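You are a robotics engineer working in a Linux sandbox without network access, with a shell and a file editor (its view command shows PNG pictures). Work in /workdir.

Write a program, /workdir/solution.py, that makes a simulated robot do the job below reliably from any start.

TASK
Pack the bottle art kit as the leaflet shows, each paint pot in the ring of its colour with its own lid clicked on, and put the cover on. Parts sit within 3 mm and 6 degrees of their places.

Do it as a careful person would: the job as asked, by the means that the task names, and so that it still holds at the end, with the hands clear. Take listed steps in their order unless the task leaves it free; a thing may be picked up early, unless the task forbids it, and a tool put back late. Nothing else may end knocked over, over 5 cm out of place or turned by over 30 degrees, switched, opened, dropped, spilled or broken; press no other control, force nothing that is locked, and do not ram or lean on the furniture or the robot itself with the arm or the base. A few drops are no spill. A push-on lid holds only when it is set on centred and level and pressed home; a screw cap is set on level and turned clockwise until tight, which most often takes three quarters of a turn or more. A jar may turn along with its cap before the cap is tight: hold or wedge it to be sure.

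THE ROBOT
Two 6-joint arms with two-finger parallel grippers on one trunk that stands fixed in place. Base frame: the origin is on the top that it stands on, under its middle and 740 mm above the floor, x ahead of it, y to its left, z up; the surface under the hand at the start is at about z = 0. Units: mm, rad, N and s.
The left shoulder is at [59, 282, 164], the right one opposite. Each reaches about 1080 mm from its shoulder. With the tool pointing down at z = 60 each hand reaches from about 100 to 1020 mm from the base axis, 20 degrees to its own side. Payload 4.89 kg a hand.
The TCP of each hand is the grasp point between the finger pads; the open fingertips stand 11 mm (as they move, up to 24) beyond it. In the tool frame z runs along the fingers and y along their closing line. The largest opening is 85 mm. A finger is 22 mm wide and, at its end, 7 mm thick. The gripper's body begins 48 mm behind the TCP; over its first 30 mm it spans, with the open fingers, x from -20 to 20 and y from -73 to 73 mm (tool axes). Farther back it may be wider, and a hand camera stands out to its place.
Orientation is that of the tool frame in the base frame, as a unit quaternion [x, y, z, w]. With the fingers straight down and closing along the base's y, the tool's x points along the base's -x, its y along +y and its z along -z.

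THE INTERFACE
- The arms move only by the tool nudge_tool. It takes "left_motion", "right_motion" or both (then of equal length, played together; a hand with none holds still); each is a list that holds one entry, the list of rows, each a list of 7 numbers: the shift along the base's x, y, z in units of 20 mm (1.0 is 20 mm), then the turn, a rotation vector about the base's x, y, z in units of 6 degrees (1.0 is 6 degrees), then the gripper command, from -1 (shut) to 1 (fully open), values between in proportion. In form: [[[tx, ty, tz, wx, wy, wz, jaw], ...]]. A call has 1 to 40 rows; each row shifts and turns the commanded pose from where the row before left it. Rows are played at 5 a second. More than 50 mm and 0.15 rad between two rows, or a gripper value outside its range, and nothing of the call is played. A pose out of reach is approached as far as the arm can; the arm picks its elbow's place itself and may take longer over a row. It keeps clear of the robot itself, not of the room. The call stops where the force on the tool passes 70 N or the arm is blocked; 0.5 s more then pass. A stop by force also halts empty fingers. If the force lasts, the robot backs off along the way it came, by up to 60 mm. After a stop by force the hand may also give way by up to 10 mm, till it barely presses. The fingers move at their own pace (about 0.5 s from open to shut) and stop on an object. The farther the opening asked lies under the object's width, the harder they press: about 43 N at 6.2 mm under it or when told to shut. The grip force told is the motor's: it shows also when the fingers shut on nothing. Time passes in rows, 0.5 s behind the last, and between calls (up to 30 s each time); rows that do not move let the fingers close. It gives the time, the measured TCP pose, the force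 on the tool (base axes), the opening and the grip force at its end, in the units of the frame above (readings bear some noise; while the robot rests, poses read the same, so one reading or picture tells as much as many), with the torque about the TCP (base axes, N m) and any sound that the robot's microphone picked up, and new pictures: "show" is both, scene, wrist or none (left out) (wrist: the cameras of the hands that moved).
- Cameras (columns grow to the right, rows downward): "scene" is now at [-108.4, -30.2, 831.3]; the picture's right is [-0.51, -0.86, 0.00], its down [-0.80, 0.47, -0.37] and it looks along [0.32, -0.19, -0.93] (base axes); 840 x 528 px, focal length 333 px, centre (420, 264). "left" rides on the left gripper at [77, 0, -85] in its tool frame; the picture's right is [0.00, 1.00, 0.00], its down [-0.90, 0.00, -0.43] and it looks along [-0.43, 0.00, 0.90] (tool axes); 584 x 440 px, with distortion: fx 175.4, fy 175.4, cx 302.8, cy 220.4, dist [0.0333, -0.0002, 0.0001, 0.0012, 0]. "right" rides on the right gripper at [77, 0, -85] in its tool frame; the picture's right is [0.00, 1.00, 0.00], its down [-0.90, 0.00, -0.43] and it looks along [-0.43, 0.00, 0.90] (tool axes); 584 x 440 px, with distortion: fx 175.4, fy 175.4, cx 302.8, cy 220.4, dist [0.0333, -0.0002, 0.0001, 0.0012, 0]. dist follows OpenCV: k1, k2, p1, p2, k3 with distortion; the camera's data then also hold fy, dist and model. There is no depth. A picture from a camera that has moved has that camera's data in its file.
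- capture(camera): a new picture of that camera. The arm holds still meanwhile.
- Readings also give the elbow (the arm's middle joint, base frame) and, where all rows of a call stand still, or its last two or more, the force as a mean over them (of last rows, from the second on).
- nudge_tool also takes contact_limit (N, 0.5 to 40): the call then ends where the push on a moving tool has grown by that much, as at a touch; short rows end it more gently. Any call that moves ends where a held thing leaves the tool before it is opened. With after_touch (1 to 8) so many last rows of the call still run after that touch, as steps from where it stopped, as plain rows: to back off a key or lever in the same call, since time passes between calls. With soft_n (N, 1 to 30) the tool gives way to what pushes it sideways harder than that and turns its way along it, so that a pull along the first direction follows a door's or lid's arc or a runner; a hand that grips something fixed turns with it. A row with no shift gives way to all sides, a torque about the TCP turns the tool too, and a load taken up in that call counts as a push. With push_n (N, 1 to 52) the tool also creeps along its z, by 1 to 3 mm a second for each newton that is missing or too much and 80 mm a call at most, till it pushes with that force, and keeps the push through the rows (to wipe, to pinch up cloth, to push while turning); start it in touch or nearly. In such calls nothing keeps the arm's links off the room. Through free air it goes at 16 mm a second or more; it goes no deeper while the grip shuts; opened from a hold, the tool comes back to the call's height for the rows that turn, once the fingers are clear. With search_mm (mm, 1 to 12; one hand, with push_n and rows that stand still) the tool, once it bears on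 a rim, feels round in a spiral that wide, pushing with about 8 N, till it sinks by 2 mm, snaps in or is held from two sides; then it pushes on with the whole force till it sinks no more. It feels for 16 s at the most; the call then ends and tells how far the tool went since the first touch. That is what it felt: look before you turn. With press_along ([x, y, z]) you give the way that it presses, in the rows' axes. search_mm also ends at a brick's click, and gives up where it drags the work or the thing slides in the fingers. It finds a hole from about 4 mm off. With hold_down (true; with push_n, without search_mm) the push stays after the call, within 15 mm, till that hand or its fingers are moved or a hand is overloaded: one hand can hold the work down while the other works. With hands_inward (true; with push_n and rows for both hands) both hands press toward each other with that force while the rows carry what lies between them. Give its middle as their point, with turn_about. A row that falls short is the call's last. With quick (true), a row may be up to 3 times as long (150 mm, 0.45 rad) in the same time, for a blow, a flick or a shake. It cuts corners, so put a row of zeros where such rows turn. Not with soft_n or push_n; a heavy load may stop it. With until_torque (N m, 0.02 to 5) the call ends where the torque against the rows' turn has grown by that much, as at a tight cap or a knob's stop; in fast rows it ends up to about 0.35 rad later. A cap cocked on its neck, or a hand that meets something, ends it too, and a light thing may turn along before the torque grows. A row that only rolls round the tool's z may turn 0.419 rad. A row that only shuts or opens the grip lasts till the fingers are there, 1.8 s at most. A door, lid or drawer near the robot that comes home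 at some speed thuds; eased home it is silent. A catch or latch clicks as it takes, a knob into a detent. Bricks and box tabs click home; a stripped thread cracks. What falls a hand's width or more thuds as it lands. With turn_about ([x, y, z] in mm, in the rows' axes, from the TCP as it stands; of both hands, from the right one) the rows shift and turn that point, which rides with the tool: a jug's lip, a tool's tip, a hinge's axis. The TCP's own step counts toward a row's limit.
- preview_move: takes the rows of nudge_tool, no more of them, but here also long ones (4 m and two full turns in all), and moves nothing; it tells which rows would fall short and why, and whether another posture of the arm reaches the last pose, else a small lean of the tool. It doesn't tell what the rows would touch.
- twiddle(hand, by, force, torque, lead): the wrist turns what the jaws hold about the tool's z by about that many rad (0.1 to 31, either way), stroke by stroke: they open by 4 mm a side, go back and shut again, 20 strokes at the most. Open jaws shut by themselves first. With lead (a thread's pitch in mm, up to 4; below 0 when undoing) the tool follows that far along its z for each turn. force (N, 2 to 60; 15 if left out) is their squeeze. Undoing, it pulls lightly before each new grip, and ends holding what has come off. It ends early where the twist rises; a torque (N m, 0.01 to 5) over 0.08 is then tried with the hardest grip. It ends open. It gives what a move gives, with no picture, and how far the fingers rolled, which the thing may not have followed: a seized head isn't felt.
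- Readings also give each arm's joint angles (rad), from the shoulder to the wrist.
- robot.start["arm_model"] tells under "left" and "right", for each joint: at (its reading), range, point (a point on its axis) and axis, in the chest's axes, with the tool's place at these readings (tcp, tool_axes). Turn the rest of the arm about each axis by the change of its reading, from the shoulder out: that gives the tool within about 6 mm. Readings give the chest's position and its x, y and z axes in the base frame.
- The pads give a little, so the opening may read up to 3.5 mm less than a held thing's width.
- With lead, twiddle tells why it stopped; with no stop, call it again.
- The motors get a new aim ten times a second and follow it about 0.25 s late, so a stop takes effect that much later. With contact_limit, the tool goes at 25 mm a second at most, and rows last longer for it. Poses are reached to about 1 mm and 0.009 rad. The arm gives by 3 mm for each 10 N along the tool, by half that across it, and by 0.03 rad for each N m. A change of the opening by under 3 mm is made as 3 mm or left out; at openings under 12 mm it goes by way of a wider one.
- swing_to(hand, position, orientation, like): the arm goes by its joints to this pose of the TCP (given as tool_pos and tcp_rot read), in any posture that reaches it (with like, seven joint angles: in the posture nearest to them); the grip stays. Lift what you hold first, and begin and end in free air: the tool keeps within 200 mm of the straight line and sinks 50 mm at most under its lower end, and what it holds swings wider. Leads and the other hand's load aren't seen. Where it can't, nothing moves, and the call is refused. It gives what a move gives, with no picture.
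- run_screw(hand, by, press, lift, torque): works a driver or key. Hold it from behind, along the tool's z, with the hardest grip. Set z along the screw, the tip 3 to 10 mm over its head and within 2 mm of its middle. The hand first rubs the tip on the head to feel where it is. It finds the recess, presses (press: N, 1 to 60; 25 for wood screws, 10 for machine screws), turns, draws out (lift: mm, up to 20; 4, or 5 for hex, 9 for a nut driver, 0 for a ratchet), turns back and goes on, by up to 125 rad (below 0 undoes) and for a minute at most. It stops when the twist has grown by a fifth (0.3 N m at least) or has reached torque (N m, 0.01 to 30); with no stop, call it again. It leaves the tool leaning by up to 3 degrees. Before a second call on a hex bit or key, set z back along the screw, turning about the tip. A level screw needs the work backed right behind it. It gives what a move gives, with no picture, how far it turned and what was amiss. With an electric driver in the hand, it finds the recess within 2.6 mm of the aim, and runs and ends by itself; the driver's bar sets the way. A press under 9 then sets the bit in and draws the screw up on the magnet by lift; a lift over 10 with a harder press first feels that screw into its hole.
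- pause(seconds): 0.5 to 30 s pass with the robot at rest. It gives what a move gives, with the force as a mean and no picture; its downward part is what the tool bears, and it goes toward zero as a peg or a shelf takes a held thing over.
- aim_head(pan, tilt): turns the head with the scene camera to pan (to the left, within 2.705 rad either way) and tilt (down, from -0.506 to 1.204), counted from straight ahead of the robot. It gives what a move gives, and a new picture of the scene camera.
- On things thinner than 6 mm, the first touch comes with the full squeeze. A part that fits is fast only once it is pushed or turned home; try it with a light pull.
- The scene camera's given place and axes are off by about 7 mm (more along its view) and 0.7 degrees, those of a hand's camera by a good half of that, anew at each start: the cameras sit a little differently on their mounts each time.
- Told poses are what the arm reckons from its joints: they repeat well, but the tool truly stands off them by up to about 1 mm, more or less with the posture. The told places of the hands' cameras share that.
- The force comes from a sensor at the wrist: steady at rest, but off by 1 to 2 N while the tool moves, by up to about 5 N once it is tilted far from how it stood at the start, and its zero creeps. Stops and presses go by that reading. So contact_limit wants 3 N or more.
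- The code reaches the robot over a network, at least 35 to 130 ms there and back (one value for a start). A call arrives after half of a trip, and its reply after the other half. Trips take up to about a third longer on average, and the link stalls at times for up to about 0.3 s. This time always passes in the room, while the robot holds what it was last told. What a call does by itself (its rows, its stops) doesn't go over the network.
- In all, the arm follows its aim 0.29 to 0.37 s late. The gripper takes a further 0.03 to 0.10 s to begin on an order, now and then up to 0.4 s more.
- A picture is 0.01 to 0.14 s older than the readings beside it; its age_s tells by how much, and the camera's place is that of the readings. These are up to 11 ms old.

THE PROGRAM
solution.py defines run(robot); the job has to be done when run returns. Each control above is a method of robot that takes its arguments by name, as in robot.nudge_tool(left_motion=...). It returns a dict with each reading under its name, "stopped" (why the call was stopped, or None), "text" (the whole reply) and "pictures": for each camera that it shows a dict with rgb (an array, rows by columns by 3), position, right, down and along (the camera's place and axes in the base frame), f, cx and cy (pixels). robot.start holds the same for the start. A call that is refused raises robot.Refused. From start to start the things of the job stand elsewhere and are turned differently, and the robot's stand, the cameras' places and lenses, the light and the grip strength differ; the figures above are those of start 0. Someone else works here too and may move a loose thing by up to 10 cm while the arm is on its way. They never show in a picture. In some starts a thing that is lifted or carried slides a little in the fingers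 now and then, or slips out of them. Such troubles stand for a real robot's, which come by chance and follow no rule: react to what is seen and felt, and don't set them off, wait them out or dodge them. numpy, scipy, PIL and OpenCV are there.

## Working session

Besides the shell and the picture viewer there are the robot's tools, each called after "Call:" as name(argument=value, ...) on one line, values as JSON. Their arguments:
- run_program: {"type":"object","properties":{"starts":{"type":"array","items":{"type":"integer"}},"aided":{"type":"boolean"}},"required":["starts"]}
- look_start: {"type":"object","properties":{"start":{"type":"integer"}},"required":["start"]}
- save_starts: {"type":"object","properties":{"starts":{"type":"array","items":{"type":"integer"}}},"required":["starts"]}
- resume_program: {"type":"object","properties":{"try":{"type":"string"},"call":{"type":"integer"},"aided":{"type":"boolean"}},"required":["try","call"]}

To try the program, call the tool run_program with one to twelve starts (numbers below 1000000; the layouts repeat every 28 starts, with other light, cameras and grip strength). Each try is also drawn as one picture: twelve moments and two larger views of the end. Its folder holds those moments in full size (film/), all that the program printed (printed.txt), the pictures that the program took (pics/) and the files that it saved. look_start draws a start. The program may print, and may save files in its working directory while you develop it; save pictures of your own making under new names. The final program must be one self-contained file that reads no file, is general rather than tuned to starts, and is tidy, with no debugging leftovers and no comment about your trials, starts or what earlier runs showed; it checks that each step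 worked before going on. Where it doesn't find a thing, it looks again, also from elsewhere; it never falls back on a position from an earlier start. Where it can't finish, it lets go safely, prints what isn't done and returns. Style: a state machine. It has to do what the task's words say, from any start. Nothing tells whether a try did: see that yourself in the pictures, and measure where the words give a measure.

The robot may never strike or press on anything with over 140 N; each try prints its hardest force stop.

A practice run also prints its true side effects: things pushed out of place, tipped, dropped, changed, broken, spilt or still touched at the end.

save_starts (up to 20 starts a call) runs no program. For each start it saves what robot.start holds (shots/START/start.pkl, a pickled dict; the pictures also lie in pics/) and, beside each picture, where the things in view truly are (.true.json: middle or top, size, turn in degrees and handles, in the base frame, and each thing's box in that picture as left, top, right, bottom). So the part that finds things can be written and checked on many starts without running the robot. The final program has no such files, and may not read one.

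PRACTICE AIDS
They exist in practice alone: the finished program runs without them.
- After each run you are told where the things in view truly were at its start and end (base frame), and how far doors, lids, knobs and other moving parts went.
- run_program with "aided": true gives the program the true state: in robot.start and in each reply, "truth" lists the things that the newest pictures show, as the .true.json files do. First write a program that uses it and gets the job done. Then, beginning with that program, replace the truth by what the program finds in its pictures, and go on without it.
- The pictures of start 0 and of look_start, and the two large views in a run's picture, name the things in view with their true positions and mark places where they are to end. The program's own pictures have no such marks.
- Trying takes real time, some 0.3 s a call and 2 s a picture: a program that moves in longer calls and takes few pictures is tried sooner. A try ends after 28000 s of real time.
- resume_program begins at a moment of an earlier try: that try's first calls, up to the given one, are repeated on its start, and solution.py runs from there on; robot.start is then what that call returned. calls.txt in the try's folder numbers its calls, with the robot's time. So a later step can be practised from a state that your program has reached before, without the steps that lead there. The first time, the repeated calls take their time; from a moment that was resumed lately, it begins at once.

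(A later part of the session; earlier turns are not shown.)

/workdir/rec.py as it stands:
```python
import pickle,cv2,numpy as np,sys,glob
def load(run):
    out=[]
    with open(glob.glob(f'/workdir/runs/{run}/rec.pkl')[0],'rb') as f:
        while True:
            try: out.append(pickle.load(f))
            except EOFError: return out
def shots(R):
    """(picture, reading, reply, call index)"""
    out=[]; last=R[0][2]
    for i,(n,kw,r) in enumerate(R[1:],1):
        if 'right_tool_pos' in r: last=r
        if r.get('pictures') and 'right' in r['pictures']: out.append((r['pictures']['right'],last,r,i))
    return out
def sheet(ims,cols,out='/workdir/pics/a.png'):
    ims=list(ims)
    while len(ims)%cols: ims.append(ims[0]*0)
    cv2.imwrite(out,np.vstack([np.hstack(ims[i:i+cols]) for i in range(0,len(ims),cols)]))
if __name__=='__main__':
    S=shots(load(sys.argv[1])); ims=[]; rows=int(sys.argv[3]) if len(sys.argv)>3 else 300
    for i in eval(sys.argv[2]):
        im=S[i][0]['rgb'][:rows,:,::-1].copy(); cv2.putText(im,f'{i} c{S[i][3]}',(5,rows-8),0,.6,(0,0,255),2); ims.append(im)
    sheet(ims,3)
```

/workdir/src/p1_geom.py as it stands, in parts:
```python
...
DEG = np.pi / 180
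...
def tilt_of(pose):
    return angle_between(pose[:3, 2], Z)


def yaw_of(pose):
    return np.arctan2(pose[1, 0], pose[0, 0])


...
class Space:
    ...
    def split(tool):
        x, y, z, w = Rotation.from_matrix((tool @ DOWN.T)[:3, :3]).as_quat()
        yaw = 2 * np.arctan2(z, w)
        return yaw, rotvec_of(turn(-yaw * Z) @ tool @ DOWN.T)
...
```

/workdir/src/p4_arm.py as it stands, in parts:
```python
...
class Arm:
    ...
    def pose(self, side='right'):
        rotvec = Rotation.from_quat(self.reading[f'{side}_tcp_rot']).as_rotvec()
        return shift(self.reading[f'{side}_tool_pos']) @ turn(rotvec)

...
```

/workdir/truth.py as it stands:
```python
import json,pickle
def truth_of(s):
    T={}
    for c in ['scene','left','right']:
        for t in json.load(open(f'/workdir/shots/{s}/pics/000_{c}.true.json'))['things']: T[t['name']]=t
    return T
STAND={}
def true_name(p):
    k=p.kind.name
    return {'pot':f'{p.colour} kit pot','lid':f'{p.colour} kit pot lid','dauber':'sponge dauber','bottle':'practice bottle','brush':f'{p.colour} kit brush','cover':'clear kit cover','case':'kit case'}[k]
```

```bash
cd /workdir && cat src/p7_job.py
```

```text
# ---------------------------------------------------------------------------
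# The job, as a state machine: each state does one step, checks it and returns the next state
# ---------------------------------------------------------------------------
# Places (x, y) above which the camera looks the table over, and those for a wider search.
SURVEY = [(390, -480), (390, -270), (390, -60), (390, 130), (390, 300), (250, 280), (110, 240), (20, 230), (25, 130),
          (110, 60), (250, 100), (250, -150), (110, -130), (250, -400)]
OUTSKIRTS = [(250, -560), (400, -600), (470, -400), (470, 280), (380, 420), (200, 400), (-20, 270), (-20, 140), (30, -170), (140, -270)]
SURVEY_HEIGHT, SEARCH_HEIGHT = 170.0, 125.0
TOUCH = 4.0                 # N: what counts as a touch
MOST_TRIES, MOST_SETBACKS = 14, 25


class Job:
    def __init__(self, robot):
        self.robot, self.world = robot, World()
        self.arm = Arm(robot, self.world.refused)
        self.mount = told_mount(robot.start['pictures']['right'], self.arm.pose())
        self.balance = np.ones(3, np.float32)
        self.views = []             # of the survey
        self.part = None            # the part in work
        self.transfer = None
        self.hold = None            # of the part in the hand
        self.last_seen = {}         # where lost things were
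        self.tries = Counter()
        self.audited = False

    # -- helpers
    def count(self, key, most, problem):
        self.tries[key] += 1
        if self.tries[key] > most:
            raise Stuck(problem)

    def look(self):
        view = View(self.robot.capture(camera='right')['pictures']['right'], self.arm.pose(), self.arm.width, self.mount)
        add_layers(view, self.balance)
        DUMP(self)  #DBG
        return view

    def route(self, goal):
        if self.hold is None:
            return plan_route(self.world.space(), self.arm.pose(), goal, max(self.arm.opening, self.arm.width))
        kind = self.part.kind
        return plan_route(self.world.space(self.part), self.arm.pose(), goal, kind.width, carry(self.hold.pose, kind.skin))

    def go(self, goals):
        """Goes to the first of the goals to which a way is free, and returns its number, or None."""
        for number, goal in enumerate(goals):
            legs = self.route(goal)
            if legs:
                self.arm.follow(legs, 40 if self.hold is None else 28)
                return number
        return None

    def look_from(self, places, height, yaw=0.0):
        """Views from above those of the places that can be reached, with the hand turned to about that yaw."""
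        views = []
        self.arm.opening = FULL_OPENING
        for x, y in places:
            tools = np.array([shift(x, y, height) @ turn((yaw + more * DEG) * Z) @ DOWN @ shift(-CAMERA_AT[0], 0, 0)
                              for more in (0, 30, -30, 60, -60, 90, -90, 135, -135, 180)])
            if self.go(tools[self.world.space().arm_room(tools, FULL_OPENING) > 0][:3]) is not None:
                views.append(self.look())
        return views

    def lose(self, thing):
        LOG('LOST', str(thing))  #DBG
        self.last_seen[thing] = thing.middle()
        if thing is not self.world.case:
            thing.pose, thing.packed = None, False

    def holding(self):
        return self.hold is not None and abs(self.arm.width - self.part.kind.width) < 3.5

    def look_at_load(self, seated=False):
        """Measures the held part and, in the same picture, the place that it is to go to."""
        if not self.holding():
            raise Trouble(f'the {self.part} slipped out of the fingers')
        view = self.look()
        seen = self.hold.measure(view, seated)
        self.part.pose = view.tool @ self.hold.pose
        if self.transfer.spot is None and self.tries[self.part, 'anew'] < 3 and (not seen or self.hold.has_slid() and self.part.kind.round):
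            self.tries[self.part, 'anew'] += 1
            self.tries['aside'] += 1
            raise Trouble(f'the {self.part} has shifted between the fingers')
        if self.transfer.spot is None and not track_case(self.world, view, self.part.kind is COVER):
            self.lose(self.world.case)
            raise Trouble('the case is not where it was')
        LOG('  load', REC.n, self.part.middle(), TRUE(self.part), 'off', np.array(self.world.offset(self.part)))  #DBG

    # -- states: finding things
    def park(self):
        self.look_from(SURVEY[:1], SURVEY_HEIGHT)
        self.arm.park_left()
        return self.survey

    def survey(self):
        self.count('survey', 3, 'the board and the case are not found')
        again = self.tries['survey'] > 1
        self.views = self.look_from(SURVEY + OUTSKIRTS * again, SURVEY_HEIGHT, 0.5 * again)
        self.balance = colour_balance(self.views)
        for view in self.views:
            add_layers(view, self.balance)
        world = self.world
        board = find_board(self.views)
        if board is None:
            return self.survey
        world.set_board(board, find_leaflet(board, self.views))
        found = candidates(world, world.case, self.views)
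        if not found:
            return self.survey
        world.case.pose = found[0][1]
        return self.check_camera

    def check_camera(self):
        """Looks at the case's rings with the wrist rolled four ways, and so learns how the camera sits."""
        world, close = self.world, []
        middle = carry(world.case.pose, (-40, 25, 0))
        joints = joints_for((shift(max(middle[0], 150), max(middle[1], -180), SEARCH_HEIGHT) @ DOWN)[None])
        for roll in (-120, -40, 40, 120):
            joints[0, 5] = roll * DEG
            if self.go(link_frames(joints)[-1]) is not None:
                close.append(self.look())
        found = calibrate(world, self.mount, close, self.views)
        if found is None:
            return self.survey
        self.mount, world.case.pose = found
        for view in self.views:
            view.set_mount(self.mount)
        board = fit_board(world.board, self.views)
        world.set_board(board, find_leaflet(board, self.views))
        LOG('board', board[:2, 3], yaw_of(board) / DEG, find_leaflet(board, self.views))  #DBG
        identify(world, world.parts, self.views)
        world.note_racks()
        world.surveyed = all(part.pose is not None for part in world.parts)
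        self.views = []
        return self.choose

    def search(self):
        """Looks for what is missing: around where it was, then all over the table, then from other sides."""
        world = self.world
        missing = [part for part in world.parts if part.pose is None]
        self.count('search', 4, 'not found: ' + ', '.join(map(str, missing or self.last_seen)))
        world.surveyed, yaw = False, yaw_of(self.arm.pose() @ DOWN.T)
        if self.tries['search'] == 1 and self.last_seen:
            views = []
            for place in self.last_seen.values():
                if not best_views(world, world.case, views, place)[2:]:
                    views += self.look_from(circle(65, 0, 4, place)[:, :2], SEARCH_HEIGHT + 10, yaw)
        else:
            views = self.look_from(SURVEY + OUTSKIRTS, SURVEY_HEIGHT, (0.5, 0, -0.5, 1)[self.tries['search'] - 1])
        world.surveyed = True
        if world.case in self.last_seen and not self.refind_case(views):
            return self.search
        identify(world, missing, views)
        world.note_racks() if not self.tries['transfer'] else None
        self.last_seen = {thing: place for thing, place in self.last_seen.items() if thing.pose is None}
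        if any(part.pose is None for part in missing):
            return self.search
        self.tries['search'] = 0
        return self.choose

    def refind_case(self, views):
        world = self.world
        guesses = [(world.case.pose, best_views(world, world.case, views, world.case.pose[:3, 3]))]
        for pose, shown in guesses + [found[1:] for found in candidates(world, world.case, views)[:3]]:
            before = world.case.pose
            world.set_case(pose)
            if any(track_case(world, view) for view in shown):
                return True
            world.set_case(before)
        return False

    # -- states: deciding
    def choose(self):
        """Takes up the leaflet's next step."""
        world = self.world
        if self.last_seen or any(part.pose is None for part in world.parts):
            return self.search
        part = self.part = next((part for part in world.parts if not part.packed), None)
        if part is None:
            return self.finish
        sideways, upward, angle = world.offset(part)
        LOG('CHOOSE', str(part), REC.n, round(REC.clock), np.array([sideways, upward, angle]))  #DBG
        if sideways < 2.6 and upward < part.kind.entry - 3 and angle < 5:
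            if upward < 2.2 and (part.clicked or part.kind is not LID):
                part.packed = True
                return self.choose
            if self.tries[part, 'press'] < 2:
                return self.press
        self.count(part, MOST_TRIES, f'the {part} does not go into its place')
        if not self.tries['transfer'] and self.tries['slide'] < 2 and plan_slide(world) is not None:
            return self.slide_case
        if part.kind is COVER and not self.audited and sideways > 200:
            return self.audit
        self.transfer = plan_transfer(world, part, self.arm.pose()) or plan_clearing(world, part, self.arm.pose())
        if self.transfer is None:
            raise Stuck(f'the hand has no room to take the {part} to its place')
        self.part = self.transfer.part
        LOG('  plan', str(self.part), 'cost', self.transfer.pick.cost, 'lean', hand_lean(self.transfer.pick.tool[None]), 'open', self.transfer.pick.opening, 'spot', None if self.transfer.spot is None else self.transfer.spot[:3, 2:].T.ravel())  #DBG
        return self.approach

    def audit(self):
        """Before the cover goes on: is everything still in its place?"""
        world = self.world
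        views = self.look_from(carry(world.case.pose, [(-50, 0, 0), (50, 0, 0)])[:, :2], SEARCH_HEIGHT, yaw_of(self.arm.pose() @ DOWN.T))
        if not [view for view in views if track_case(world, view)]:
            self.lose(world.case)
            return self.search
        for part in world.parts:
            if part.packed and part.kind is not POT:
                fit = fit_seated(world, part, part.pose, views)
                LOG('  audit', str(part), fit.support, fit.length, fit.change * (1, 1, 1, 57, 57, 57))  #DBG
                part.pose, part.packed = fit.pose, False
                if fit.support < 0.45:
                    self.lose(part)
        self.audited = True
        return self.choose

    def slide_case(self):
        """With the shut fingers in its middle well, slides the case away from the robot's stand."""
        self.tries['slide'] += 1
        world, arm = self.world, self.arm
        step = plan_slide(world)
        arm.opening = 0.0
        tips = [world.case.pose @ shift(*WELLS['black'], -8) @ spin @ DOWN @ shift(0, 0, -fingertip(0)) for spin in POT.spins]
        tips = np.array(sorted(tips, key=lambda tool: angle_of(tool @ inverse(arm.pose()))))
        tips = tips[(world.space().arm_room(tips, 0) > 0) & (world.space().arm_room(shift(step) @ tips, 0) > 0)]
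        number = self.go(raised(tool, LOOK_HEIGHT) for tool in tips[:4])
        if number is None:
            return self.choose
        in_case = inverse(world.case.pose) @ tips[number]
        if not track_case(world, self.look()):
            self.lose(world.case)
            return self.search
        tool = world.case.pose @ in_case
        if not arm.feel([(raised(tool, 14), 5), (tool, 2)], TOUCH):
            arm.feel([(shift(step + 2.5 * unit(step)) @ tool, 2.5)], 15)
            world.set_case(shift((arm.pose() - tool)[:3, 3] * (1, 1, 0) - 2.5 * unit(step)) @ world.case.pose)
            arm.feel([(shift(-1.5 * unit(step)) @ arm.pose(), 1)], 15)
        arm.withdraw(LOOK_HEIGHT)
        if not track_case(world, self.look()):
            self.lose(world.case)
        return self.choose

    # -- states: a transfer
    def approach(self):
        """Goes above the part and makes sure that it and its neighbours are still where they were."""
        world, part, pick = self.world, self.part, self.transfer.pick
        self.arm.opening = max(pick.opening, part.kind.width + 18)
        if self.go([raised(pick.tool, LOOK_HEIGHT, pick.along)]) is None:
            self.look_from([(330, -100)], SURVEY_HEIGHT)
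            return self.choose
        view = self.look()
        for other in world.parts:
            if other is not part and not other.packed and gap(other.pose, part.pose) < 130 and best_views(world, other, [view], other.middle()):
                borne_out, fit = refit(world, other, view)
                if not borne_out and fit.share > 0.9 and fit.support < 0.35:
                    self.lose(other)
        borne_out, fit = refit(world, part, view)
        LOG('  look', REC.n, borne_out, fit.support, fit.length, (fit.pose - part.pose)[:3, 3], carry(fit.pose, part.kind.middle), TRUE(part))  #DBG
        if not borne_out:
            self.lose(part)
        if self.last_seen:
            return self.search
        part.pose = fit.pose
        tool = part.pose @ pick.grasp
        free = np.isfinite(rate_columns(world.space(part), tool[None], pick.along, (0, 4.5, 18, 35), pick.opening)[0])
        return self.grasp if free and gap(tool, pick.tool) < 5 else self.choose

    def grasp(self):
        arm, part, pick = self.arm, self.part, self.transfer.pick
        tool = part.pose @ pick.grasp
        if arm.opening != pick.opening:
            arm.set_opening(pick.opening)
        if arm.feel([(raised(tool, 40, pick.along), 5), (raised(tool, 6, pick.along), 5), (tool, 2)], TOUCH + 1) and gap(arm.pose(), tool) > 2:
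            arm.withdraw(40, pick.along)
            self.lose(part)
            raise Trouble(f'the fingers met something above the {part}')
        arm.heard_click = part.clicked = self.audited = False
        arm.set_opening(max(part.kind.width - 14, 0))
        self.tries['transfer'] += 1
        self.tries[part, 'press'] = self.tries['aside'] = self.tries['carry'] = self.tries['insert'] = 0
        guess = shift((inverse(arm.pose()) @ tool)[:3, 3] * (1, 0, 1)) @ inverse(pick.grasp)
        self.hold = Hold(self.world, part, self.look(), guess)
        LOG('  grip', REC.n, arm.width, (inverse(arm.pose()) @ tool)[:3, 3], arm.force)  #DBG
        if not self.holding():
            raise Trouble(f'the fingers did not close on the {part}')
        upward = np.isfinite(rate_columns(self.world.space(part), tool[None], Z, (0, 18, 35, LOOK_HEIGHT), part.kind.width)[0])
        arm.withdraw(LOOK_HEIGHT, Z if upward else pick.along)
        return self.carry

    def carry(self):
        """Brings the part above its goal; goes on when a look shows that it is there."""
        if not self.holding():
            raise Trouble(f'the {self.part} slipped out of the fingers')
        self.tries['carry'] += 1
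        transfer = self.transfer
        up, near = transfer.surface()[:3, 2], self.arm.pose() if self.tries['carry'] > 1 else None
        tools = [raised(tool, ABOVE_PLACE, up) for _, tool, _ in transfer.places(self.hold.pose, near)[:6]]
        if self.tries['carry'] > 5 or self.go(tools) is None:
            raise Trouble(f'no way is free for the {self.part}')
        self.look_at_load()
        ways = transfer.places(self.hold.pose, self.arm.pose())
        if ways and angle_of(ways[0][1] @ inverse(self.arm.pose())) < 4 * DEG and gap(raised(ways[0][1], ABOVE_PLACE, up), self.arm.pose()) < 6:
            return self.insert if transfer.spot is None else self.set_down
        return self.carry

    def aim(self):
        """The tool's pose with the part at its goal, the height above that at which to let go, and the way up."""
        ways = self.transfer.places(self.hold.pose, self.arm.pose())
        if not ways or angle_of(ways[0][1] @ inverse(self.arm.pose())) > 12 * DEG:
            return None
        return ways[0][1], ways[0][2], self.transfer.surface()[:3, 2]

    def insert(self):
        """Lets the part down into its seat; where it meets the rim, lifts it and tries a little beside."""
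        arm, part, entry = self.arm, self.part, self.transfer.entry
        tool, drop, up = self.aim()
        arm.feel([(raised(tool, ABOVE_PLACE - 6, up), 5)] * (self.tries['insert'] == 0) + [(raised(tool, entry + 4, up), 5)], TOUCH + 1)
        self.look_at_load()
        aim = self.aim()
        if aim:
            tool, drop, up = aim
            beside = [(0, 0), (0, 0), (0.8, 0), (-0.8, 0), (0, 0.8), (0, -0.8), (1.6, 0), (-1.6, 0)][self.tries['insert']]
            tool = tool @ shift(*beside, 0)
            end = drop if drop else -1.2
            arm.feel([(raised(tool, entry + 3.5, up), 0.8), (raised(tool, max(entry - 3, end + 1), up), 1.2), (raised(tool, end, up), 1.6)], TOUCH)
            self.look_at_load(seated=True)
            LOG('  INSERT', str(part), self.tries['insert'], 'drop', drop, 'force', arm.force, np.array(self.world.offset(part)))  #DBG
            sideways, upward, _ = self.world.offset(part)
            if upward < (entry + drop) / 2 and sideways < 4:
                return self.release
        self.tries['insert'] += 1
        if self.tries['insert'] >= 8:
            raise Trouble(f'the {part} keeps meeting the rim of its seat')
        if self.aim():
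            return self.insert
        arm.withdraw(25)
        return self.carry

    def set_down(self):
        tool, _, up = self.aim()
        self.arm.feel([(raised(tool, 10, up), 5), (raised(tool, -7, up), 1.3)], TOUCH)
        if (self.arm.pose() - tool)[2, 3] > 9 or not self.holding():
            raise Trouble(f'the {self.part} did not come down on the board')
        return self.release

    def release(self):
        arm, part, transfer = self.arm, self.part, self.transfer
        pose, up = arm.pose() @ self.hold.pose, transfer.surface()[:3, 2]
        arm.set_opening(part.kind.width + 5)
        self.hold = None
        if arm.width < part.kind.width + 2:
            arm.set_opening(part.kind.width + 7)
        goal = transfer.goal()
        part.pose = goal if part.kind.round else min((goal @ spin for spin in part.kind.spins), key=lambda p: angle_of(p @ inverse(pose)))
        if part.kind is LID and transfer.spot is None:
            arm.withdraw(14, up)
            return self.press
        arm.withdraw(LOOK_HEIGHT, up)
        return self.check

    def press(self):
        """Presses a lid on till it clicks, or another part down that stands proud, with the shut fingers."""
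        arm, part, world = self.arm, self.part, self.world
        self.tries[part, 'press'] += 1
        up = world.case.pose[:3, 2]
        top = part.middle() + up * ((carry(part.pose, part.kind.skin) - part.middle()) @ up).max()
        level = shift(top) @ turn(rotvec_of(world.case.pose))
        tools = np.array([level @ spin @ DOWN @ shift(0, 0, -fingertip(0)) for spin in POT.spins])
        cost = rate_columns(world.space(part), tools, up, (0, 8, 30, LOOK_HEIGHT), 0) + angle_of(tools @ inverse(arm.pose())) / DEG / 10
        tool = tools[cost.argmin()]
        arm.set_opening(0.0)
        if gap(arm.pose(), tool) > 15 or angle_of(tool @ inverse(arm.pose())) > 20 * DEG:
            arm.withdraw(25, up)
            if not np.isfinite(cost.min()) or self.go([raised(tool, 30, up)]) is None:
                raise Trouble(f'the hand has no room to press the {part}')
        arm.feel([(raised(tool, 4, up), 3), (raised(tool, -2, up), 1.2)], TOUCH)
        for force in (18, 32, 50) if part.kind is LID else (8,):
            if not (arm.heard_click and part.kind is LID):
                arm.stay(6, push_n=force)
                LOG('  push', force, arm.force, (arm.pose() - tool)[:3, 3])  #DBG
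        part.clicked |= arm.heard_click
        arm.heard_click = False
        arm.play(blend(arm.pose(), raised(arm.pose(), 12, up), 0, 2), contact_limit=40)
        arm.opening = part.kind.width + 18
        arm.withdraw(LOOK_HEIGHT - 20, up)
        return self.check

    def check(self):
        """Looks whether the part is where it was put."""
        world, part = self.world, self.part
        view = self.look()
        if world.offset(part)[0] > 8:
            borne_out, fit = refit(world, part, view)
        else:
            in_case = inverse(world.case.pose) @ part.pose
            if not track_case(world, view, part.kind is COVER) and part.kind is not COVER:
                self.lose(world.case)
            fit = fit_seated(world, part, world.case.pose @ in_case, [view])
            borne_out = fit.support > 0.5
        part.pose = fit.pose
        LOG('  check', REC.n, borne_out, fit.support, fit.length, fit.change * (1, 1, 1, 57, 57, 57), np.array(world.offset(part)), TRUE(part), TRUE(world.case))  #DBG
        if not borne_out:
            self.lose(part)
        elif part.kind is POT and world.offset(part)[0] < 2:
            world.part(LID, part.colour).place[:2, 3] = carry(inverse(world.case.pose) @ part.pose, (0, 0, 28))[:2]
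        return self.choose

    # -- states: trouble and the end
    def recover(self):
        """Frees the hand: a part that is still held is carried on or set aside, one that fell is looked for."""
        arm = self.arm
        if self.hold is not None and not self.holding():
            self.part.pose = arm.pose() @ self.hold.pose
            self.lose(self.part)
            self.hold = None
            arm.set_opening(max(arm.width, self.part.kind.width) + 5)
        load = None if self.hold is None else carry(self.hold.pose, self.part.kind.skin)
        if self.world.space(self.part).hand_room(arm.pose()[None], arm.width, load)[0] < 20:
            arm.withdraw(40)
        if self.hold is None:
            return self.choose if self.world.case.pose is not None and self.tries['survey'] else self.survey
        self.tries['aside'] += 1
        self.tries['carry'] = self.tries['insert'] = 0
        if self.tries['aside'] == 1 and not self.last_seen:
            return self.carry
        self.part.pose = arm.pose() @ self.hold.pose
        for spot in handy_spots(self.world, self.part) if self.tries['aside'] < 6 else ():
            aside = Transfer(self.world, self.part, spot, most_drop=6.0)
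            if aside.places(self.hold.pose):
                self.transfer = aside
                return self.carry
        return self.carry if self.tries['aside'] < 5 and not self.last_seen else self.let_go

    def let_go(self):
        """Lowers a part for which there is no better way till it touches something, and opens."""
        arm = self.arm
        arm.feel([(raised(arm.pose(), -arm.pose()[2, 3]), 3)], TOUCH)
        self.part.pose = arm.pose() @ self.hold.pose
        self.lose(self.part)
        self.hold = None
        arm.set_opening(arm.width + 8)
        arm.withdraw(LOOK_HEIGHT)
        return self.choose

    def finish(self):
        """Lets go of what may be held and takes the hand clear."""
        if self.holding():
            self.let_go()
        self.hold = None
        self.arm.opening = max(self.arm.opening, 40)
        tool = self.arm.pose()
        self.go(shift(x, y, max(tool[2, 3], 220)) @ shift(-tool[:3, 3]) @ tool for x, y in (tool[:2, 3], (330, -150), (330, 50)))


def run(robot):
    job = Job(robot)
    state = job.park
    while state is not None:
        try:
            try:
                state = state()
            except (Trouble, robot.Refused) as trouble:
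                print(f'Setback: {trouble}.')
                LOG('SETBACK', REC.n, str(trouble))  #DBG
                job.count('setback', MOST_SETBACKS, 'too many setbacks')
                state = job.recover if state != job.finish else None
        except Stuck as stuck:
            print(f'Cannot go on: {stuck}.')
            LOG('STUCK', REC.n, str(stuck))  #DBG
            state = job.finish if state != job.finish else None
    left = [str(part) for part in job.world.parts if not part.packed]
    print('Not done: ' + ', '.join(left) + '.' if left else 'The kit is packed and covered.')
```

```bash
cd /workdir && cat devlib.py dev_rec.py ed.py t_plan.py; ls; ls -d tries/* runs/* 2>/dev/null | tail -30
```

```text
import glob,os
for f in sorted(glob.glob('/workdir/src/p*.py')): exec(compile(open(f).read(),f,'exec'))
from rec import load,shots,sheet
from truth import true_name
np.set_printoptions(precision=2,suppress=True,linewidth=200)
RUNS=sorted(os.path.basename(r) for r in glob.glob('/workdir/runs/01[12]_*'))
def tool_of(rd): return shift(rd['right_tool_pos'])@turn(Rotation.from_quat(rd['right_tcp_rot']).as_rotvec())
_r=load('011_start0')[0][2]; TOLD=told_mount(_r['pictures']['right'],tool_of(_r))
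def views_of(S,mount=TOLD): return [View(p,tool_of(rd),rd['right_gripper_width'],mount) for p,rd,_,_ in S]
def true_pose(p,t):
    R=turn(t['yaw']*DEG*Z)
    if p.kind is BRUSH: R=R@turn(90*DEG*Y)
    elif p.kind is BOTTLE: R=turn((t['yaw']+90)*DEG*Z)
    elif t['tilt']: R=turn((1 if p.kind is LID else -1)*t['tilt']*DEG*Y)@(R if not p.kind.round else np.eye(4))
    mid=p.kind.middle if p.kind is not CASE else np.array([0,0,17-FOAM_TOP])
    return shift(t['centre'])@R@shift(-mid)
def true_world(S):
    T={}
    for s in S[::-1]:
        for t in s[2].get('truth',[]): T[t['name']]=t
    w=World()
    for p in [w.case]+w.parts:
        if true_name(p) in T: p.pose=true_pose(p,T[true_name(p)])
    return w
def overlay(view,items,centre,half=45,k=4):
    c=np.round(view.project(np.array(centre,float))).astype(int); x0,y0=c-half
    im=cv2.warpAffine(view.image[:,:,::-1].copy(),np.array([[k,0,-x0*k],[0,k,-y0*k]],float),(2*half*k,2*half*k),flags=cv2.INTER_CUBIC).clip(0,255).astype(np.uint8)
    for shape,pose,*h in items:
        s=Sighting(view,shape,pose,1.5,*h)
        for p,m,c in zip(view.project(s.points),s.misses,s.contrast):
            cv2.circle(im,tuple(np.round((p-(x0,y0))*k).astype(int)),1,(0,255,0) if abs(m)<.7 and c>3.5 else (255,0,255),-1)
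    return im
VERB=False
def LOG(*a):
    if VERB: print(*[np.round(x,2) if isinstance(x,(np.ndarray,np.floating,float)) else x for x in a])
import pickle
def setup(run,n=12,layers=True):
    S=shots(load(run)); tw=true_world(S[:12]); m,c,board,bal=pickle.load(open(f'/workdir/cal/{run}.pkl','rb'))
    V=views_of(S[:n],m)
    for v in V*layers: add_layers(v,bal)
    w=World(); w.board=tw.board=board; w.case.pose=c
    return S,tw,V,w,m,bal

class REC: n=0; clock=0
def TRUE(p): return ''

def dumps(run):
    out=[]
    with open(f'/workdir/runs/{run}/dump.pkl','rb') as f:
        while True:
            try: out.append(pickle.load(f))
            except EOFError: return out
def world_of(d):
    w=World(); w.board=d['board']; w.case.pose=d['case']; w.surveyed=True
    for p,(pose,packed) in zip(w.parts,d['parts']): p.pose,p.packed=pose,packed
    w.racks=[Solid(a,b) for a,b in d['racks']]
    if 'fixtures' in d: w.fixtures=[Solid(a,b) for a,b in d['fixtures']]; w.refused=d['refused']
    elif w.board is not None: w.set_board(w.board@shift(-3,0,0),0)
    return w
class Run:
    def __init__(s,run):
        s.name=run; s.R=load(run); s.S={x[3]:x for x in shots(s.R)}; s.D={d['n']:d for d in dumps(run)}
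    def view(s,n,layers=True):
        d=s.D[n]; v=views_of([s.S[n]],d['mount'])[0]
        if layers: add_layers(v,d['bal'])
        return v
    def truth(s,n,part):
        return next((t for t in s.S[n][2].get('truth',[]) if t['name']==true_name(part)),None)
    def tool(s,n): return tool_of(s.S[n][1])


# ---- development only
import pickle as _pk, time as _tm
def LOG(*a):
    with open('log.txt','a') as f: print(*[np.round(x,2).tolist() if isinstance(x,(np.ndarray,np.floating,float)) else x for x in a],file=f)
class Recorder:
    def __init__(s,robot):
        s._r=robot; s.start=robot.start; s.Refused=robot.Refused; s.n=0; s.clock=0; s.truth={}
        _pk.dump(('start',{},robot.start),open('rec.pkl','wb'))
    def __getattr__(s,name):
        f=getattr(s._r,name)
        def call(**kw):
            r=f(**kw); s.n+=1; s.clock=r.get('clock',s.clock)
            for t in r.get('truth') or []: s.truth[t['name']]=(t,s.n)
            q=dict(r)
            if q.get('pictures'): q['pictures']={k:dict(v) for k,v in q['pictures'].items()}
            with open('rec.pkl','ab') as o: _pk.dump((name,kw,q),o)
            return r
        return call
def TRUE(p):
    k=p.kind.name
    n={'pot':f'{p.colour} kit pot','lid':f'{p.colour} kit pot lid','dauber':'sponge dauber','bottle':'practice bottle','brush':f'{p.colour} kit brush','cover':'clear kit cover','case':'kit case'}[k]
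    if n not in REC.truth: return ''
    t,i=REC.truth[n]
    return f"T{[int(c) for c in t['centre']]} y{t['yaw']:.0f} t{t['tilt']}"+(f'@{i}' if i<REC.n else '')
def DUMP(j):
    w=j.world
    d=dict(n=REC.n,mount=j.mount,bal=j.balance,board=w.board,fixtures=[(f.pose,f.half) for f in w.fixtures],refused=list(w.refused),case=w.case.pose,parts=[(p.pose,p.packed) for p in w.parts],racks=[(r.pose,r.half) for r in w.racks],
           part=None if j.part is None else w.parts.index(j.part),held=None if j.hold is None else j.hold.pose,state=__import__('sys')._getframe(2).f_code.co_name,
           grasp=j.transfer.pick.grasp if j.transfer is not None and j.transfer.pick is not None else None)
    with open('dump.pkl','ab') as o: _pk.dump(d,o)
def sub(f,a,b,n=1):
    p='/workdir/src/'+[x for x in __import__('os').listdir('/workdir/src') if x.startswith(f)][0]
    s=open(p).read()
    assert s.count(a)>=1 and (n==0 or s.count(a)==n),(f,s.count(a),a[:70])
    open(p,'w').write(s.replace(a,b))
def between(f,a,b,new):
    p='/workdir/src/'+[x for x in __import__('os').listdir('/workdir/src') if x.startswith(f)][0]
    s=open(p).read(); assert s.count(a)==1,(f,s.count(a),a[:70])
    i=s.index(a); j=s.index(b,i+len(a)) if b else len(s)
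    open(p,'w').write(s[:i]+new+s[j:])
from devlib import *
from truth import *
import time,sys
def world_of(s):
    T=truth_of(s); w=World(); w.surveyed=True
    b=T['purple kit brush']['centre']
    w.set_board(shift(b[0]+235,b[1]+269.5,0),{19:-36,1:-108,4:-64,12:-48,13:-40,3:-30}.get(s,0))
    for p in [w.case]+w.parts:
        t=T.get(true_name(p))
        if t is None:
            if p.kind is BRUSH: t=dict(T['purple kit brush']); t['centre']=[b[0]-50,b[1],24]
            else: continue
        p.pose=true_pose(p,t)
    w.note_racks()
    return w
if __name__=='__main__':
  for s in (range(int(sys.argv[1]),28,2) if len(sys.argv)<3 else eval(sys.argv[2])):
    t0=time.time(); w=world_of(s); tool=shift(350,-100,150)@DOWN; out=[]
    d=plan_slide(w)
    if d is not None: out.append(f'SLIDE {d}'); w.case.pose=shift(d)@w.case.pose
    for p in w.parts:
      for _ in range(4*(p.pose is not None)):
        T=plan_transfer(w,p,tool) or plan_clearing(w,p,tool)
        if T is None: out.append(f'{p}: FAIL'); break
        k=T.pick; q=T.part; held=inverse(k.grasp); pl=T.places(held)
        r1=plan_route(w.space(),tool,raised(k.tool,LOOK_HEIGHT,k.along),k.opening)
        r2=plan_route(w.space(q),raised(k.tool,LOOK_HEIGHT,k.along),raised(pl[0][1],ABOVE_PLACE,T.surface()[:3,2]),q.kind.width,carry(held,q.kind.skin))
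        if r1 is None or r2 is None or k.cost+pl[0][0]>8 or T.spot is not None: out.append(f"{q.colour[:3]}{q.kind.name[0]} l{hand_lean(k.tool[None])[0]:.0f}/{hand_lean(pl[0][1][None])[0]:.0f} o{k.opening-q.kind.width} c{k.cost:.0f}/{pl[0][0]:.0f}"+(' R1' if r1 is None else '')+(' R2' if r2 is None else '')+('' if T.spot is None else f' {q.middle().round()}->{carry(T.spot,q.kind.middle).round()}'))
        tool=raised(pl[0][1],55); q.pose=T.goal()
        if T.spot is None: break
      p.pose=w.case.pose@p.place; p.packed=True
    print(s,f'{time.time()-t0:.0f}s',' | '.join(out),flush=True)
a.txt
b.txt
b_survey.py
body.py
build.py
cal
dev_rec.py
devlib.py
ed.py
fix5.pkl
hold0.pkl
hold1.pkl
met1.py
met2.py
mont.py
mounts.pkl
ortho.py
par.sh
pics
prevdata.pkl
rec.py
runs
selffit.pkl
shots
show.py
solution.py
src
start0
t10.py
t11.py
t12.py
t13.py
t14.py
t15.py
t16.py
t17.py
t18.py
t19.py
t2.py
t20.py
t21.py
t22.py
t3.py
t4.py
t5.py
t6.py
t7.py
t8.py
t9.py
t_fitself.py
t_fitself2.py
t_fitself3.py
t_hold.py
t_kin.py
t_plan.py
t_prev.py
t_short.py
t_slide.py
tab.py
truth.py
vis0.py
xlib.py
runs/016_start4
runs/016_start5
runs/016_start6
runs/017_start6
runs/018_start12
runs/018_start16
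runs/018_start9
runs/019_start0
runs/019_start1
runs/019_start11
runs/019_start2
runs/019_start20
runs/019_start4
runs/019_start6
runs/020_start1
runs/020_start10
runs/020_start11
runs/020_start12
runs/020_start19
runs/020_start3
runs/020_start7
runs/020_start8
runs/021_start14
runs/021_start15
runs/021_start17
runs/021_start18
runs/021_start19
runs/021_start21
runs/021_start22
runs/021_start23
```

```bash
cd /workdir && for s in 14 22; do echo == $s; grep -n -E "found|board|CHOOSE|plan |INSERT|SETBACK|LOST|SHORT|STUCK|push" runs/021_start$s/log.txt | cut -c1-190 | sed -n '1,50p'; done
```

```text
== 14
2:board [507.23, -178.74] 0.01 4.0
3:found clear cover 0.82 0.9 [489.53, -515.28, 45.28] tilt 0.0 False T[490, -515, 45] y-5 t0
4:found purple brush 0.95 0.99 [272.35, -448.14, 23.46] tilt 90.09 False T[272, -448, 24] y-90 t9
5:found white bottle 0.86 0.94 [433.07, -15.44, 19.0] tilt 0.0 False T[434, -15, 19] y98 t0
6:found orange brush 0.81 0.93 [221.89, -447.97, 23.55] tilt 89.97 False T[222, -448, 24] y-90 t9
7:found blue lid 0.93 0.98 [439.89, 74.5, 14.46] tilt 0.0 False T[440, 75, 14] y58 t0
8:found red lid 0.96 0.96 [511.85, 101.1, 12.45] tilt 32.54 False T[512, 102, 12] y39 t31
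9:found green lid 0.93 0.96 [403.84, -93.33, 14.56] tilt 0.0 False T[404, -93, 14] y35 t0
10:found black lid 0.92 0.96 [364.26, 183.6, 14.36] tilt 0.0 False 
11:found yellow lid 0.98 0.85 [396.7, -161.2, 14.42] tilt 0.0 False T[397, -161, 14] y-108 t0
12:found white lid 0.83 0.91 [440.95, 231.29, 14.44] tilt 0.0 False T[441, 232, 14] y47 t0@26
13:found black pot 0.76 0.86 [244.21, 208.99, 23.91] tilt 0.0 False T[244, 209, 24] y82 t0
14:found blue pot 0.71 0.89 [263.16, 124.01, 24.11] tilt 0.0 False T[263, 124, 24] y90 t0
15:found green pot 0.69 0.86 [299.08, 12.94, 24.33] tilt 0.0 False T[299, 13, 24] y150 t0
16:found red pot 0.69 0.86 [173.33, 134.09, 24.02] tilt 0.0 False T[173, 134, 24] y10 t0
17:found yellow pot 0.72 0.82 [200.06, 26.14, 24.26] tilt 0.0 False T[200, 26, 24] y101 t0
18:found white pot 0.56 0.77 [180.52, 220.68, 23.76] tilt 0.0 False T[180, 221, 24] y42 t0
19:found sponge dauber 0.85 0.9 [420.13, -355.0, 29.4] tilt 0.0 False T[420, -355, 29] y-163 t0
20:CHOOSE green pot 39 56 [250.36, -8.45, 0.1]
21:  plan green pot cost 0.0 lean [0.0] open 46 spot None
34:  INSERT green pot 0 drop 1.16 force [0.5, 0.4, 0.4] [0.34, 0.69, 0.17]
37:CHOOSE green pot 54 108 [0.23, 0.33, 0.16]
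38:CHOOSE yellow pot 54 108 [245.89, -9.05, 0.29]
39:  plan yellow pot cost 2.5 lean [15.0] open 46 spot None
52:  INSERT yellow pot 0 drop 4.09 force [0.0, -0.7, -0.1] [0.52, 4.51, 0.15]
55:CHOOSE yellow pot 69 129 [0.1, 0.01, 0.16]
56:CHOOSE blue pot 69 129 [404.99, -19.0, 4.54]
57:  plan blue pot cost 2.52 lean [15.0] open 46 spot None
70:  INSERT blue pot 0 drop 3.27 force [0.4, 0.4, 0.2] [0.57, 3.78, 0.13]
73:CHOOSE blue pot 84 155 [0.28, 0.28, 0.1]
74:CHOOSE green lid 84 155 [294.44, -58.09, 6.39]
75:  plan green lid cost 0.02 lean [0.0] open 49 spot None
89:  INSERT green lid 0 drop 0.0 force [-0.4, -0.3, 1.1] [0.28, 0.96, 0.11]
91:  push 18 [-3.2, -0.9, 17.0] [1.14, 0.35, -0.46]
93:  push 32 [-6.0, -3.2, 30.0] [1.04, 0.75, -1.86]
96:CHOOSE green lid 105 190 [0.3, 0.38, 0.08]
97:CHOOSE yellow lid 105 190 [285.88, -58.41, 6.58]
98:  plan yellow lid cost 2.0 lean [12.0] open 49 spot None
112:  INSERT yellow lid 0 drop 0.0 force [-0.4, 0.0, 1.5] [0.97, 0.5, 0.17]
113:SETBACK 121 the hand has no room to press the yellow lid
114:CHOOSE yellow lid 121 213 [0.0, 0.0, 0.0]
115:SETBACK 123 the hand has no room to press the yellow lid
116:CHOOSE yellow lid 123 215 [0.0, 0.0, 0.0]
117:  plan yellow lid cost 2.46 lean [10.1] open 49 spot None
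131:  INSERT yellow lid 0 drop 0.0 force [0.5, 0.3, 0.9] [0.43, -0.38, 0.34]
132:SETBACK 139 the hand has no room to press the yellow lid
133:CHOOSE yellow lid 139 235 [0.0, 0.0, 0.0]
134:SETBACK 141 the hand has no room to press the yellow lid
135:CHOOSE yellow lid 141 237 [0.0, 0.0, 0.0]
136:  plan yellow lid cost 2.46 lean [10.09] open 49 spot None
== 22
2:board [507.87, -178.4] 0.02 96.0
3:found clear cover 0.86 0.97 [449.38, -533.56, 44.84] tilt 0.44 False T[449, -533, 45] y-27 t0
4:found purple brush 0.87 0.83 [273.15, -447.94, 24.88] tilt 89.98 False T[273, -447, 24] y-90 t9
5:found white bottle 0.82 0.86 [442.12, -175.87, 18.98] tilt 0.0 False T[441, -175, 19] y-126 t0
6:found orange brush 0.82 0.74 [222.75, -448.15, 24.64] tilt 89.29 False T[222, -447, 24] y-90 t9
7:found red lid 0.95 0.98 [465.5, 145.65, 14.37] tilt 0.0 False T[465, 146, 14] y-160 t0
8:found green lid 0.94 0.9 [411.46, 131.55, 14.37] tilt 0.0 False T[411, 132, 14] y-30 t0
9:found blue lid 0.92 0.92 [354.7, 188.64, 14.27] tilt 0.0 False T[354, 189, 14] y4 t0
10:found yellow lid 0.94 0.87 [488.49, 215.53, 14.39] tilt 0.0 False T[488, 216, 14] y76 t0
11:found white pot 0.74 0.94 [135.6, 91.77, 14.87] tilt 93.39 False T[135, 91, 14] y89 t90
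12:found black lid 0.91 0.81 [390.59, -61.77, 14.35] tilt 0.0 False 
13:found white lid 0.84 0.76 [468.71, -58.84, 14.43] tilt 0.0 False T[468, -58, 14] y46 t0@36
14:found black pot 0.72 0.82 [333.59, -6.46, 24.49] tilt 0.0 False T[333, -6, 24] y59 t0
15:found green pot 0.63 0.83 [236.21, 195.12, 24.07] tilt 0.0 False T[236, 195, 24] y114 t0
16:found blue pot 0.58 0.85 [303.7, 202.64, 23.87] tilt 0.0 False T[303, 203, 24] y-118 t0
17:found yellow pot 0.61 0.8 [223.81, 90.67, 24.32] tilt 0.0 False T[223, 91, 24] y-51 t0
18:found red pot 0.63 0.79 [36.94, 115.53, 15.8] tilt 0.0 False T[37, 115, 15] y70 t0
19:found sponge dauber 0.67 0.67 [415.91, -281.43, 29.59] tilt 0.0 False T[415, -280, 29] y82 t0
20:CHOOSE green pot 39 57 [364.82, -14.31, 3.84]
21:CHOOSE green pot 39 57 [364.82, -14.31, 3.84]
22:CHOOSE green pot 39 57 [364.82, -14.31, 3.84]
23:  plan green pot cost 0.01 lean [0.0] open 46 spot None
36:  INSERT green pot 0 drop 0.83 force [-0.5, 0.8, -0.1] [0.42, 0.48, 0.58]
39:CHOOSE green pot 54 110 [0.13, 0.57, 0.09]
40:CHOOSE yellow pot 54 110 [281.94, -14.17, 4.04]
41:  plan yellow pot cost 0.02 lean [0.0] open 46 spot None
54:  INSERT yellow pot 0 drop 0.74 force [-0.6, 0.4, -0.1] [0.42, 0.23, 0.21]
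57:CHOOSE yellow pot 69 133 [0.17, 0.51, 0.2]
58:CHOOSE blue pot 69 133 [445.71, -19.06, 3.92]
59:  plan blue pot cost 0.01 lean [0.0] open 46 spot None
63:SETBACK 74 the fingers did not close on the blue pot
64:LOST blue pot
65:found blue pot 0.57 0.82 [229.63, 198.64, 24.48] tilt 0.0 False T[228, 199, 24] y-124 t0
66:CHOOSE blue pot 84 153 [406.55, -13.39, 3.92]
67:  plan blue pot cost 0.01 lean [0.0] open 46 spot None
80:  INSERT blue pot 0 drop 1.65 force [-0.5, 0.3, -0.6] [0.77, 1.55, 0.13]
83:CHOOSE blue pot 99 176 [0.11, -0.52, 0.22]
84:CHOOSE green lid 99 176 [387.9, -49.66, 3.69]
85:  plan green lid cost 0.03 lean [0.0] open 49 spot None
99:  INSERT green lid 0 drop 0.0 force [-0.7, 0.5, -0.1] [0.49, 0.16, 0.42]
102:  push 18 [-2.2, -0.5, 16.8] [0.2, 0.59, -1.52]
105:CHOOSE green lid 119 209 [0.32, -0.35, 0.14]
106:CHOOSE yellow lid 119 209 [537.99, -57.36, 3.98]
107:  plan yellow lid cost 0.03 lean [0.0] open 49 spot None
120:  INSERT yellow lid 0 drop 0.0 force [-1.0, 0.4, 1.9] [0.49, 0.12, 0.12]
122:  push 18 [-2.4, -1.8, 19.1] [0.67, 0.8, -0.08]
124:  push 32 [-7.2, -4.0, 29.8] [0.57, 0.8, -1.58]
127:CHOOSE yellow lid 140 244 [0.55, 0.2, 0.02]
128:CHOOSE blue lid 140 244 [463.87, -45.64, 3.95]
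129:  plan blue lid cost 0.03 lean [0.0] open 49 spot None
```

```bash
cd /workdir && cat > t23.py <<'E'
from devlib import *
from t_plan import world_of as wo
for s in range(28):
    w=wo(s); c=w.case.pose
    print(s, c[:3,3].round(), round(yaw_of(c)/DEG), round(tilt_of(c)/DEG,1), 'cover',w.parts[-1].pose[:3,3].round(), 'board', w.board[:2,3].round())
E
python3 t23.py
```

```text
0 [ 230. -128.   30.] -1 0.0 cover [ 417. -458.    9.] board [ 507. -178.]
1 [155. -31.  29.] -89 6.0 cover [ 417. -358.    9.] board [507. -78.]
2 [ 262. -128.   30.] -90 0.0 cover [ 373. -406.    9.] board [ 507. -128.]
3 [217. -45.  30.] -8 0.0 cover [ 417. -358.    9.] board [507. -78.]
4 [ 262. -178.   30.] -90 0.0 cover [ 417. -458.    9.] board [ 508. -178.]
5 [262. -78.  30.] -90 0.0 cover [ 428. -433.    9.] board [507. -78.]
6 [ 127. -168.   28.] -2 4.0 cover [ 370. -369.    9.] board [489. -76.]
7 [ 181. -153.   30.] -180 0.0 cover [ 463. -411.    9.] board [507. -78.]
8 [262.  22.  30.] -90 0.0 cover [ 494. -316.    9.] board [507.  22.]
9 [262. -78.  30.] -90 0.0 cover [ 482. -473.    6.] board [507. -78.]
10 [ 225. -113.   30.] 173 0.0 cover [ 482. -451.    6.] board [507. -78.]
11 [ 154. -140.   29.] -177 4.0 cover [ 417. -358.    9.] board [507. -78.]
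12 [ 262. -178.   30.] -90 0.0 cover [ 417. -458.    9.] board [ 507. -178.]
13 [262. -78.  30.] -90 0.0 cover [ 417. -358.    9.] board [507. -78.]
14 [ 166. -158.   30.] 88 0.0 cover [ 490. -515.    9.] board [ 507. -178.]
15 [262. -78.  30.] -90 0.0 cover [ 463. -397.    9.] board [507. -78.]
16 [262. -78.  30.] -90 0.0 cover [ 417. -358.    9.] board [507. -78.]
17 [ 211. -107.   30.] -90 0.0 cover [ 417. -358.    9.] board [507. -78.]
18 [ 218. -169.   30.] 180 0.0 cover [ 417. -458.    9.] board [ 507. -178.]
19 [ 207. -123.   30.] 177 0.0 cover [ 417. -408.    9.] board [ 507. -128.]
20 [ 204. -114.   30.] 90 0.0 cover [ 480. -475.    9.] board [ 508. -128.]
21 [262. -78.  30.] -90 0.0 cover [ 417. -358.    9.] board [507. -78.]
22 [ 160. -211.   30.] 7 4.0 cover [ 449. -533.    9.] board [ 508. -178.]
23 [ 167. -201.   30.] -8 4.0 cover [ 407. -477.    9.] board [ 508. -178.]
24 [ 262. -178.   30.] -90 0.0 cover [ 417. -458.    9.] board [ 507. -178.]
25 [262. -78.  30.] -90 0.0 cover [ 417. -358.    9.] board [507. -78.]
26 [ 190. -164.   30.] -1 0.0 cover [ 417. -358.    9.] board [507. -78.]
27 [262. -78.  30.] -90 0.0 cover [ 442. -407.    9.] board [507. -78.]
```

```bash
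cd /workdir && grep -n -E "check|LOST|STUCK|found" runs/021_start23/log.txt | cut -c1-220 | sed -n '17,60p'; echo; grep -h -A0 " check " runs/02[01]*/log.txt | awk '{print $4}' | sort -n | head -20 | tr '\n' ' '; cat t18.py
```

```text
19:found sponge dauber 0.61 0.8 [411.34, -273.21, 29.79] tilt 0.0 False T[411, -273, 29] y-118 t0
36:  check 53 True 0.78 79.86 [-0.39, 0.03, -0.59, -0.09, -0.27, -0.0] [0.39, -0.59, 0.28] T[171, -150, 33] y104 t4 T[167, -201, 26] y-8 t4
54:  check 68 True 0.77 77.71 [-0.24, 0.38, 0.84, 0.0, -0.23, -0.0] [0.45, 0.84, 0.23] T[126, -144, 30] y163 t4 T[167, -201, 26] y-8 t4
72:  check 83 True 0.77 78.49 [-0.01, 0.0, -0.15, -0.02, -0.24, -0.0] [0.01, -0.15, 0.24] T[79, -138, 27] y9 t4 T[167, -201, 26] y-8 t4
93:  check 103 True 0.72 51.85 [-0.23, 0.29, -0.9, -0.01, -0.01, -0.0] [0.37, -0.9, 0.02] T[171, -150, 46] y-112 t4 T[167, -201, 26] y-8 t4
116:  check 124 True 0.67 53.23 [0.6, 0.24, -0.63, -0.05, 0.1, 0.0] [0.65, -0.63, 0.11] T[126, -143, 43] y-47 t4 T[167, -201, 26] y-8 t4
138:  check 144 True 0.58 51.64 [0.46, 0.25, -1.52, 0.02, 0.02, 0.0] [0.52, -1.52, 0.03] T[80, -137, 40] y-42 t4 T[167, -201, 26] y-8 t4
156:  check 159 True 0.78 78.79 [0.2, 0.04, 0.63, 0.13, 0.32, -0.0] [0.2, 0.63, 0.34] T[167, -196, 33] y-114 t4 T[167, -201, 26] y-8 t4
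182:  check 178 False 0.47 44.0 [0.18, -0.18, -0.61, 0.1, 0.04, -0.0] [0.25, -0.61, 0.11] T[120, -189, 30] y-134 t4 T[167, -201, 26] y-8 t4
183:LOST white pot
184:found white pot 0.36 0.57 [298.25, -701.79, 16.23] tilt 3.53 False T[120, -189, 30] y-134 t4
186:STUCK 330 the hand has no room to take the white pot to its place

                    from devlib import *
import sys
ims=[]
for run,n,who,half,k in eval(sys.argv[1]):
    r=Run(run); n=max(m for m in r.D if m<=n); d=r.D[n]; w=world_of(d); v=r.view(n,False)
    if who=='case':
        p=w.case
        if d['held'] is not None: w.parts[d['part']].pose=v.tool@d['held']
        ims.append(overlay(v,[(CASE_LINES,p.pose,hiders_of(w,p))],p.pose[:3,3],half,k))
    else:
        p=[q for q in w.parts if str(q)==who][0]
        if p.pose is None: p=[q for q in world_of(r.D[max(r.D)]).parts if str(q)==who][0]
        ims.append(overlay(v,[(outline_of(p),p.pose,hiders_of(w,p))],p.middle(),half,k))
sheet(ims,int(sys.argv[2]))
```

```bash
cd /workdir && python3 - <<'E'
import glob,re,collections
d=collections.defaultdict(list)
for f in sorted(glob.glob('runs/02[01]*/log.txt')+glob.glob('runs/019*/log.txt')):
    cur=None
    for l in open(f):
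        m=re.match(r'CHOOSE (\w+ \w+)',l)
        if m: cur=m.group(1)
        if l.startswith('  check'):
            p=l.split(); d[cur].append(float(p[3]))
for k,v in d.items(): print(k,len(v),sorted(v)[:8],max(v))
E
```

```text
green pot 23 [0.69, 0.76, 0.76, 0.78, 0.78, 0.8, 0.83, 0.83] 0.98
yellow pot 26 [0.69, 0.77, 0.77, 0.78, 0.79, 0.82, 0.83, 0.85] 0.96
blue pot 23 [0.72, 0.77, 0.78, 0.81, 0.81, 0.82, 0.82, 0.83] 0.99
green lid 27 [0.5, 0.64, 0.72, 0.72, 0.72, 0.73, 0.73, 0.73] 0.99
yellow lid 22 [0.52, 0.64, 0.67, 0.67, 0.7, 0.74, 0.74, 0.75] 0.93
blue lid 21 [0.58, 0.6, 0.62, 0.68, 0.68, 0.69, 0.71, 0.71] 0.89
black pot 22 [0.59, 0.65, 0.68, 0.77, 0.78, 0.79, 0.8, 0.82] 0.95
white pot 27 [0.47, 0.6, 0.61, 0.67, 0.67, 0.68, 0.68, 0.69] 0.98
red pot 28 [0.65, 0.73, 0.78, 0.79, 0.83, 0.84, 0.84, 0.84] 0.98
black lid 20 [0.59, 0.65, 0.67, 0.68, 0.69, 0.69, 0.7, 0.71] 0.9
white lid 22 [0.53, 0.55, 0.58, 0.59, 0.65, 0.71, 0.71, 0.72] 1.0
red lid 18 [0.56, 0.62, 0.65, 0.66, 0.67, 0.69, 0.71, 0.74] 0.83
sponge dauber 18 [0.91, 0.92, 0.92, 0.93, 0.94, 0.94, 0.94, 0.95] 1.0
white bottle 18 [0.89, 0.9, 0.91, 0.91, 0.91, 0.92, 0.93, 0.93] 0.98
purple brush 20 [0.89, 0.9, 0.91, 0.91, 0.92, 0.92, 0.95, 0.95] 1.0
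orange brush 20 [0.88, 0.94, 0.95, 0.95, 0.96, 0.96, 0.96, 0.98] 1.0
clear cover 28 [0.71, 0.72, 0.72, 0.73, 0.74, 0.74, 0.74, 0.74] 0.96
```

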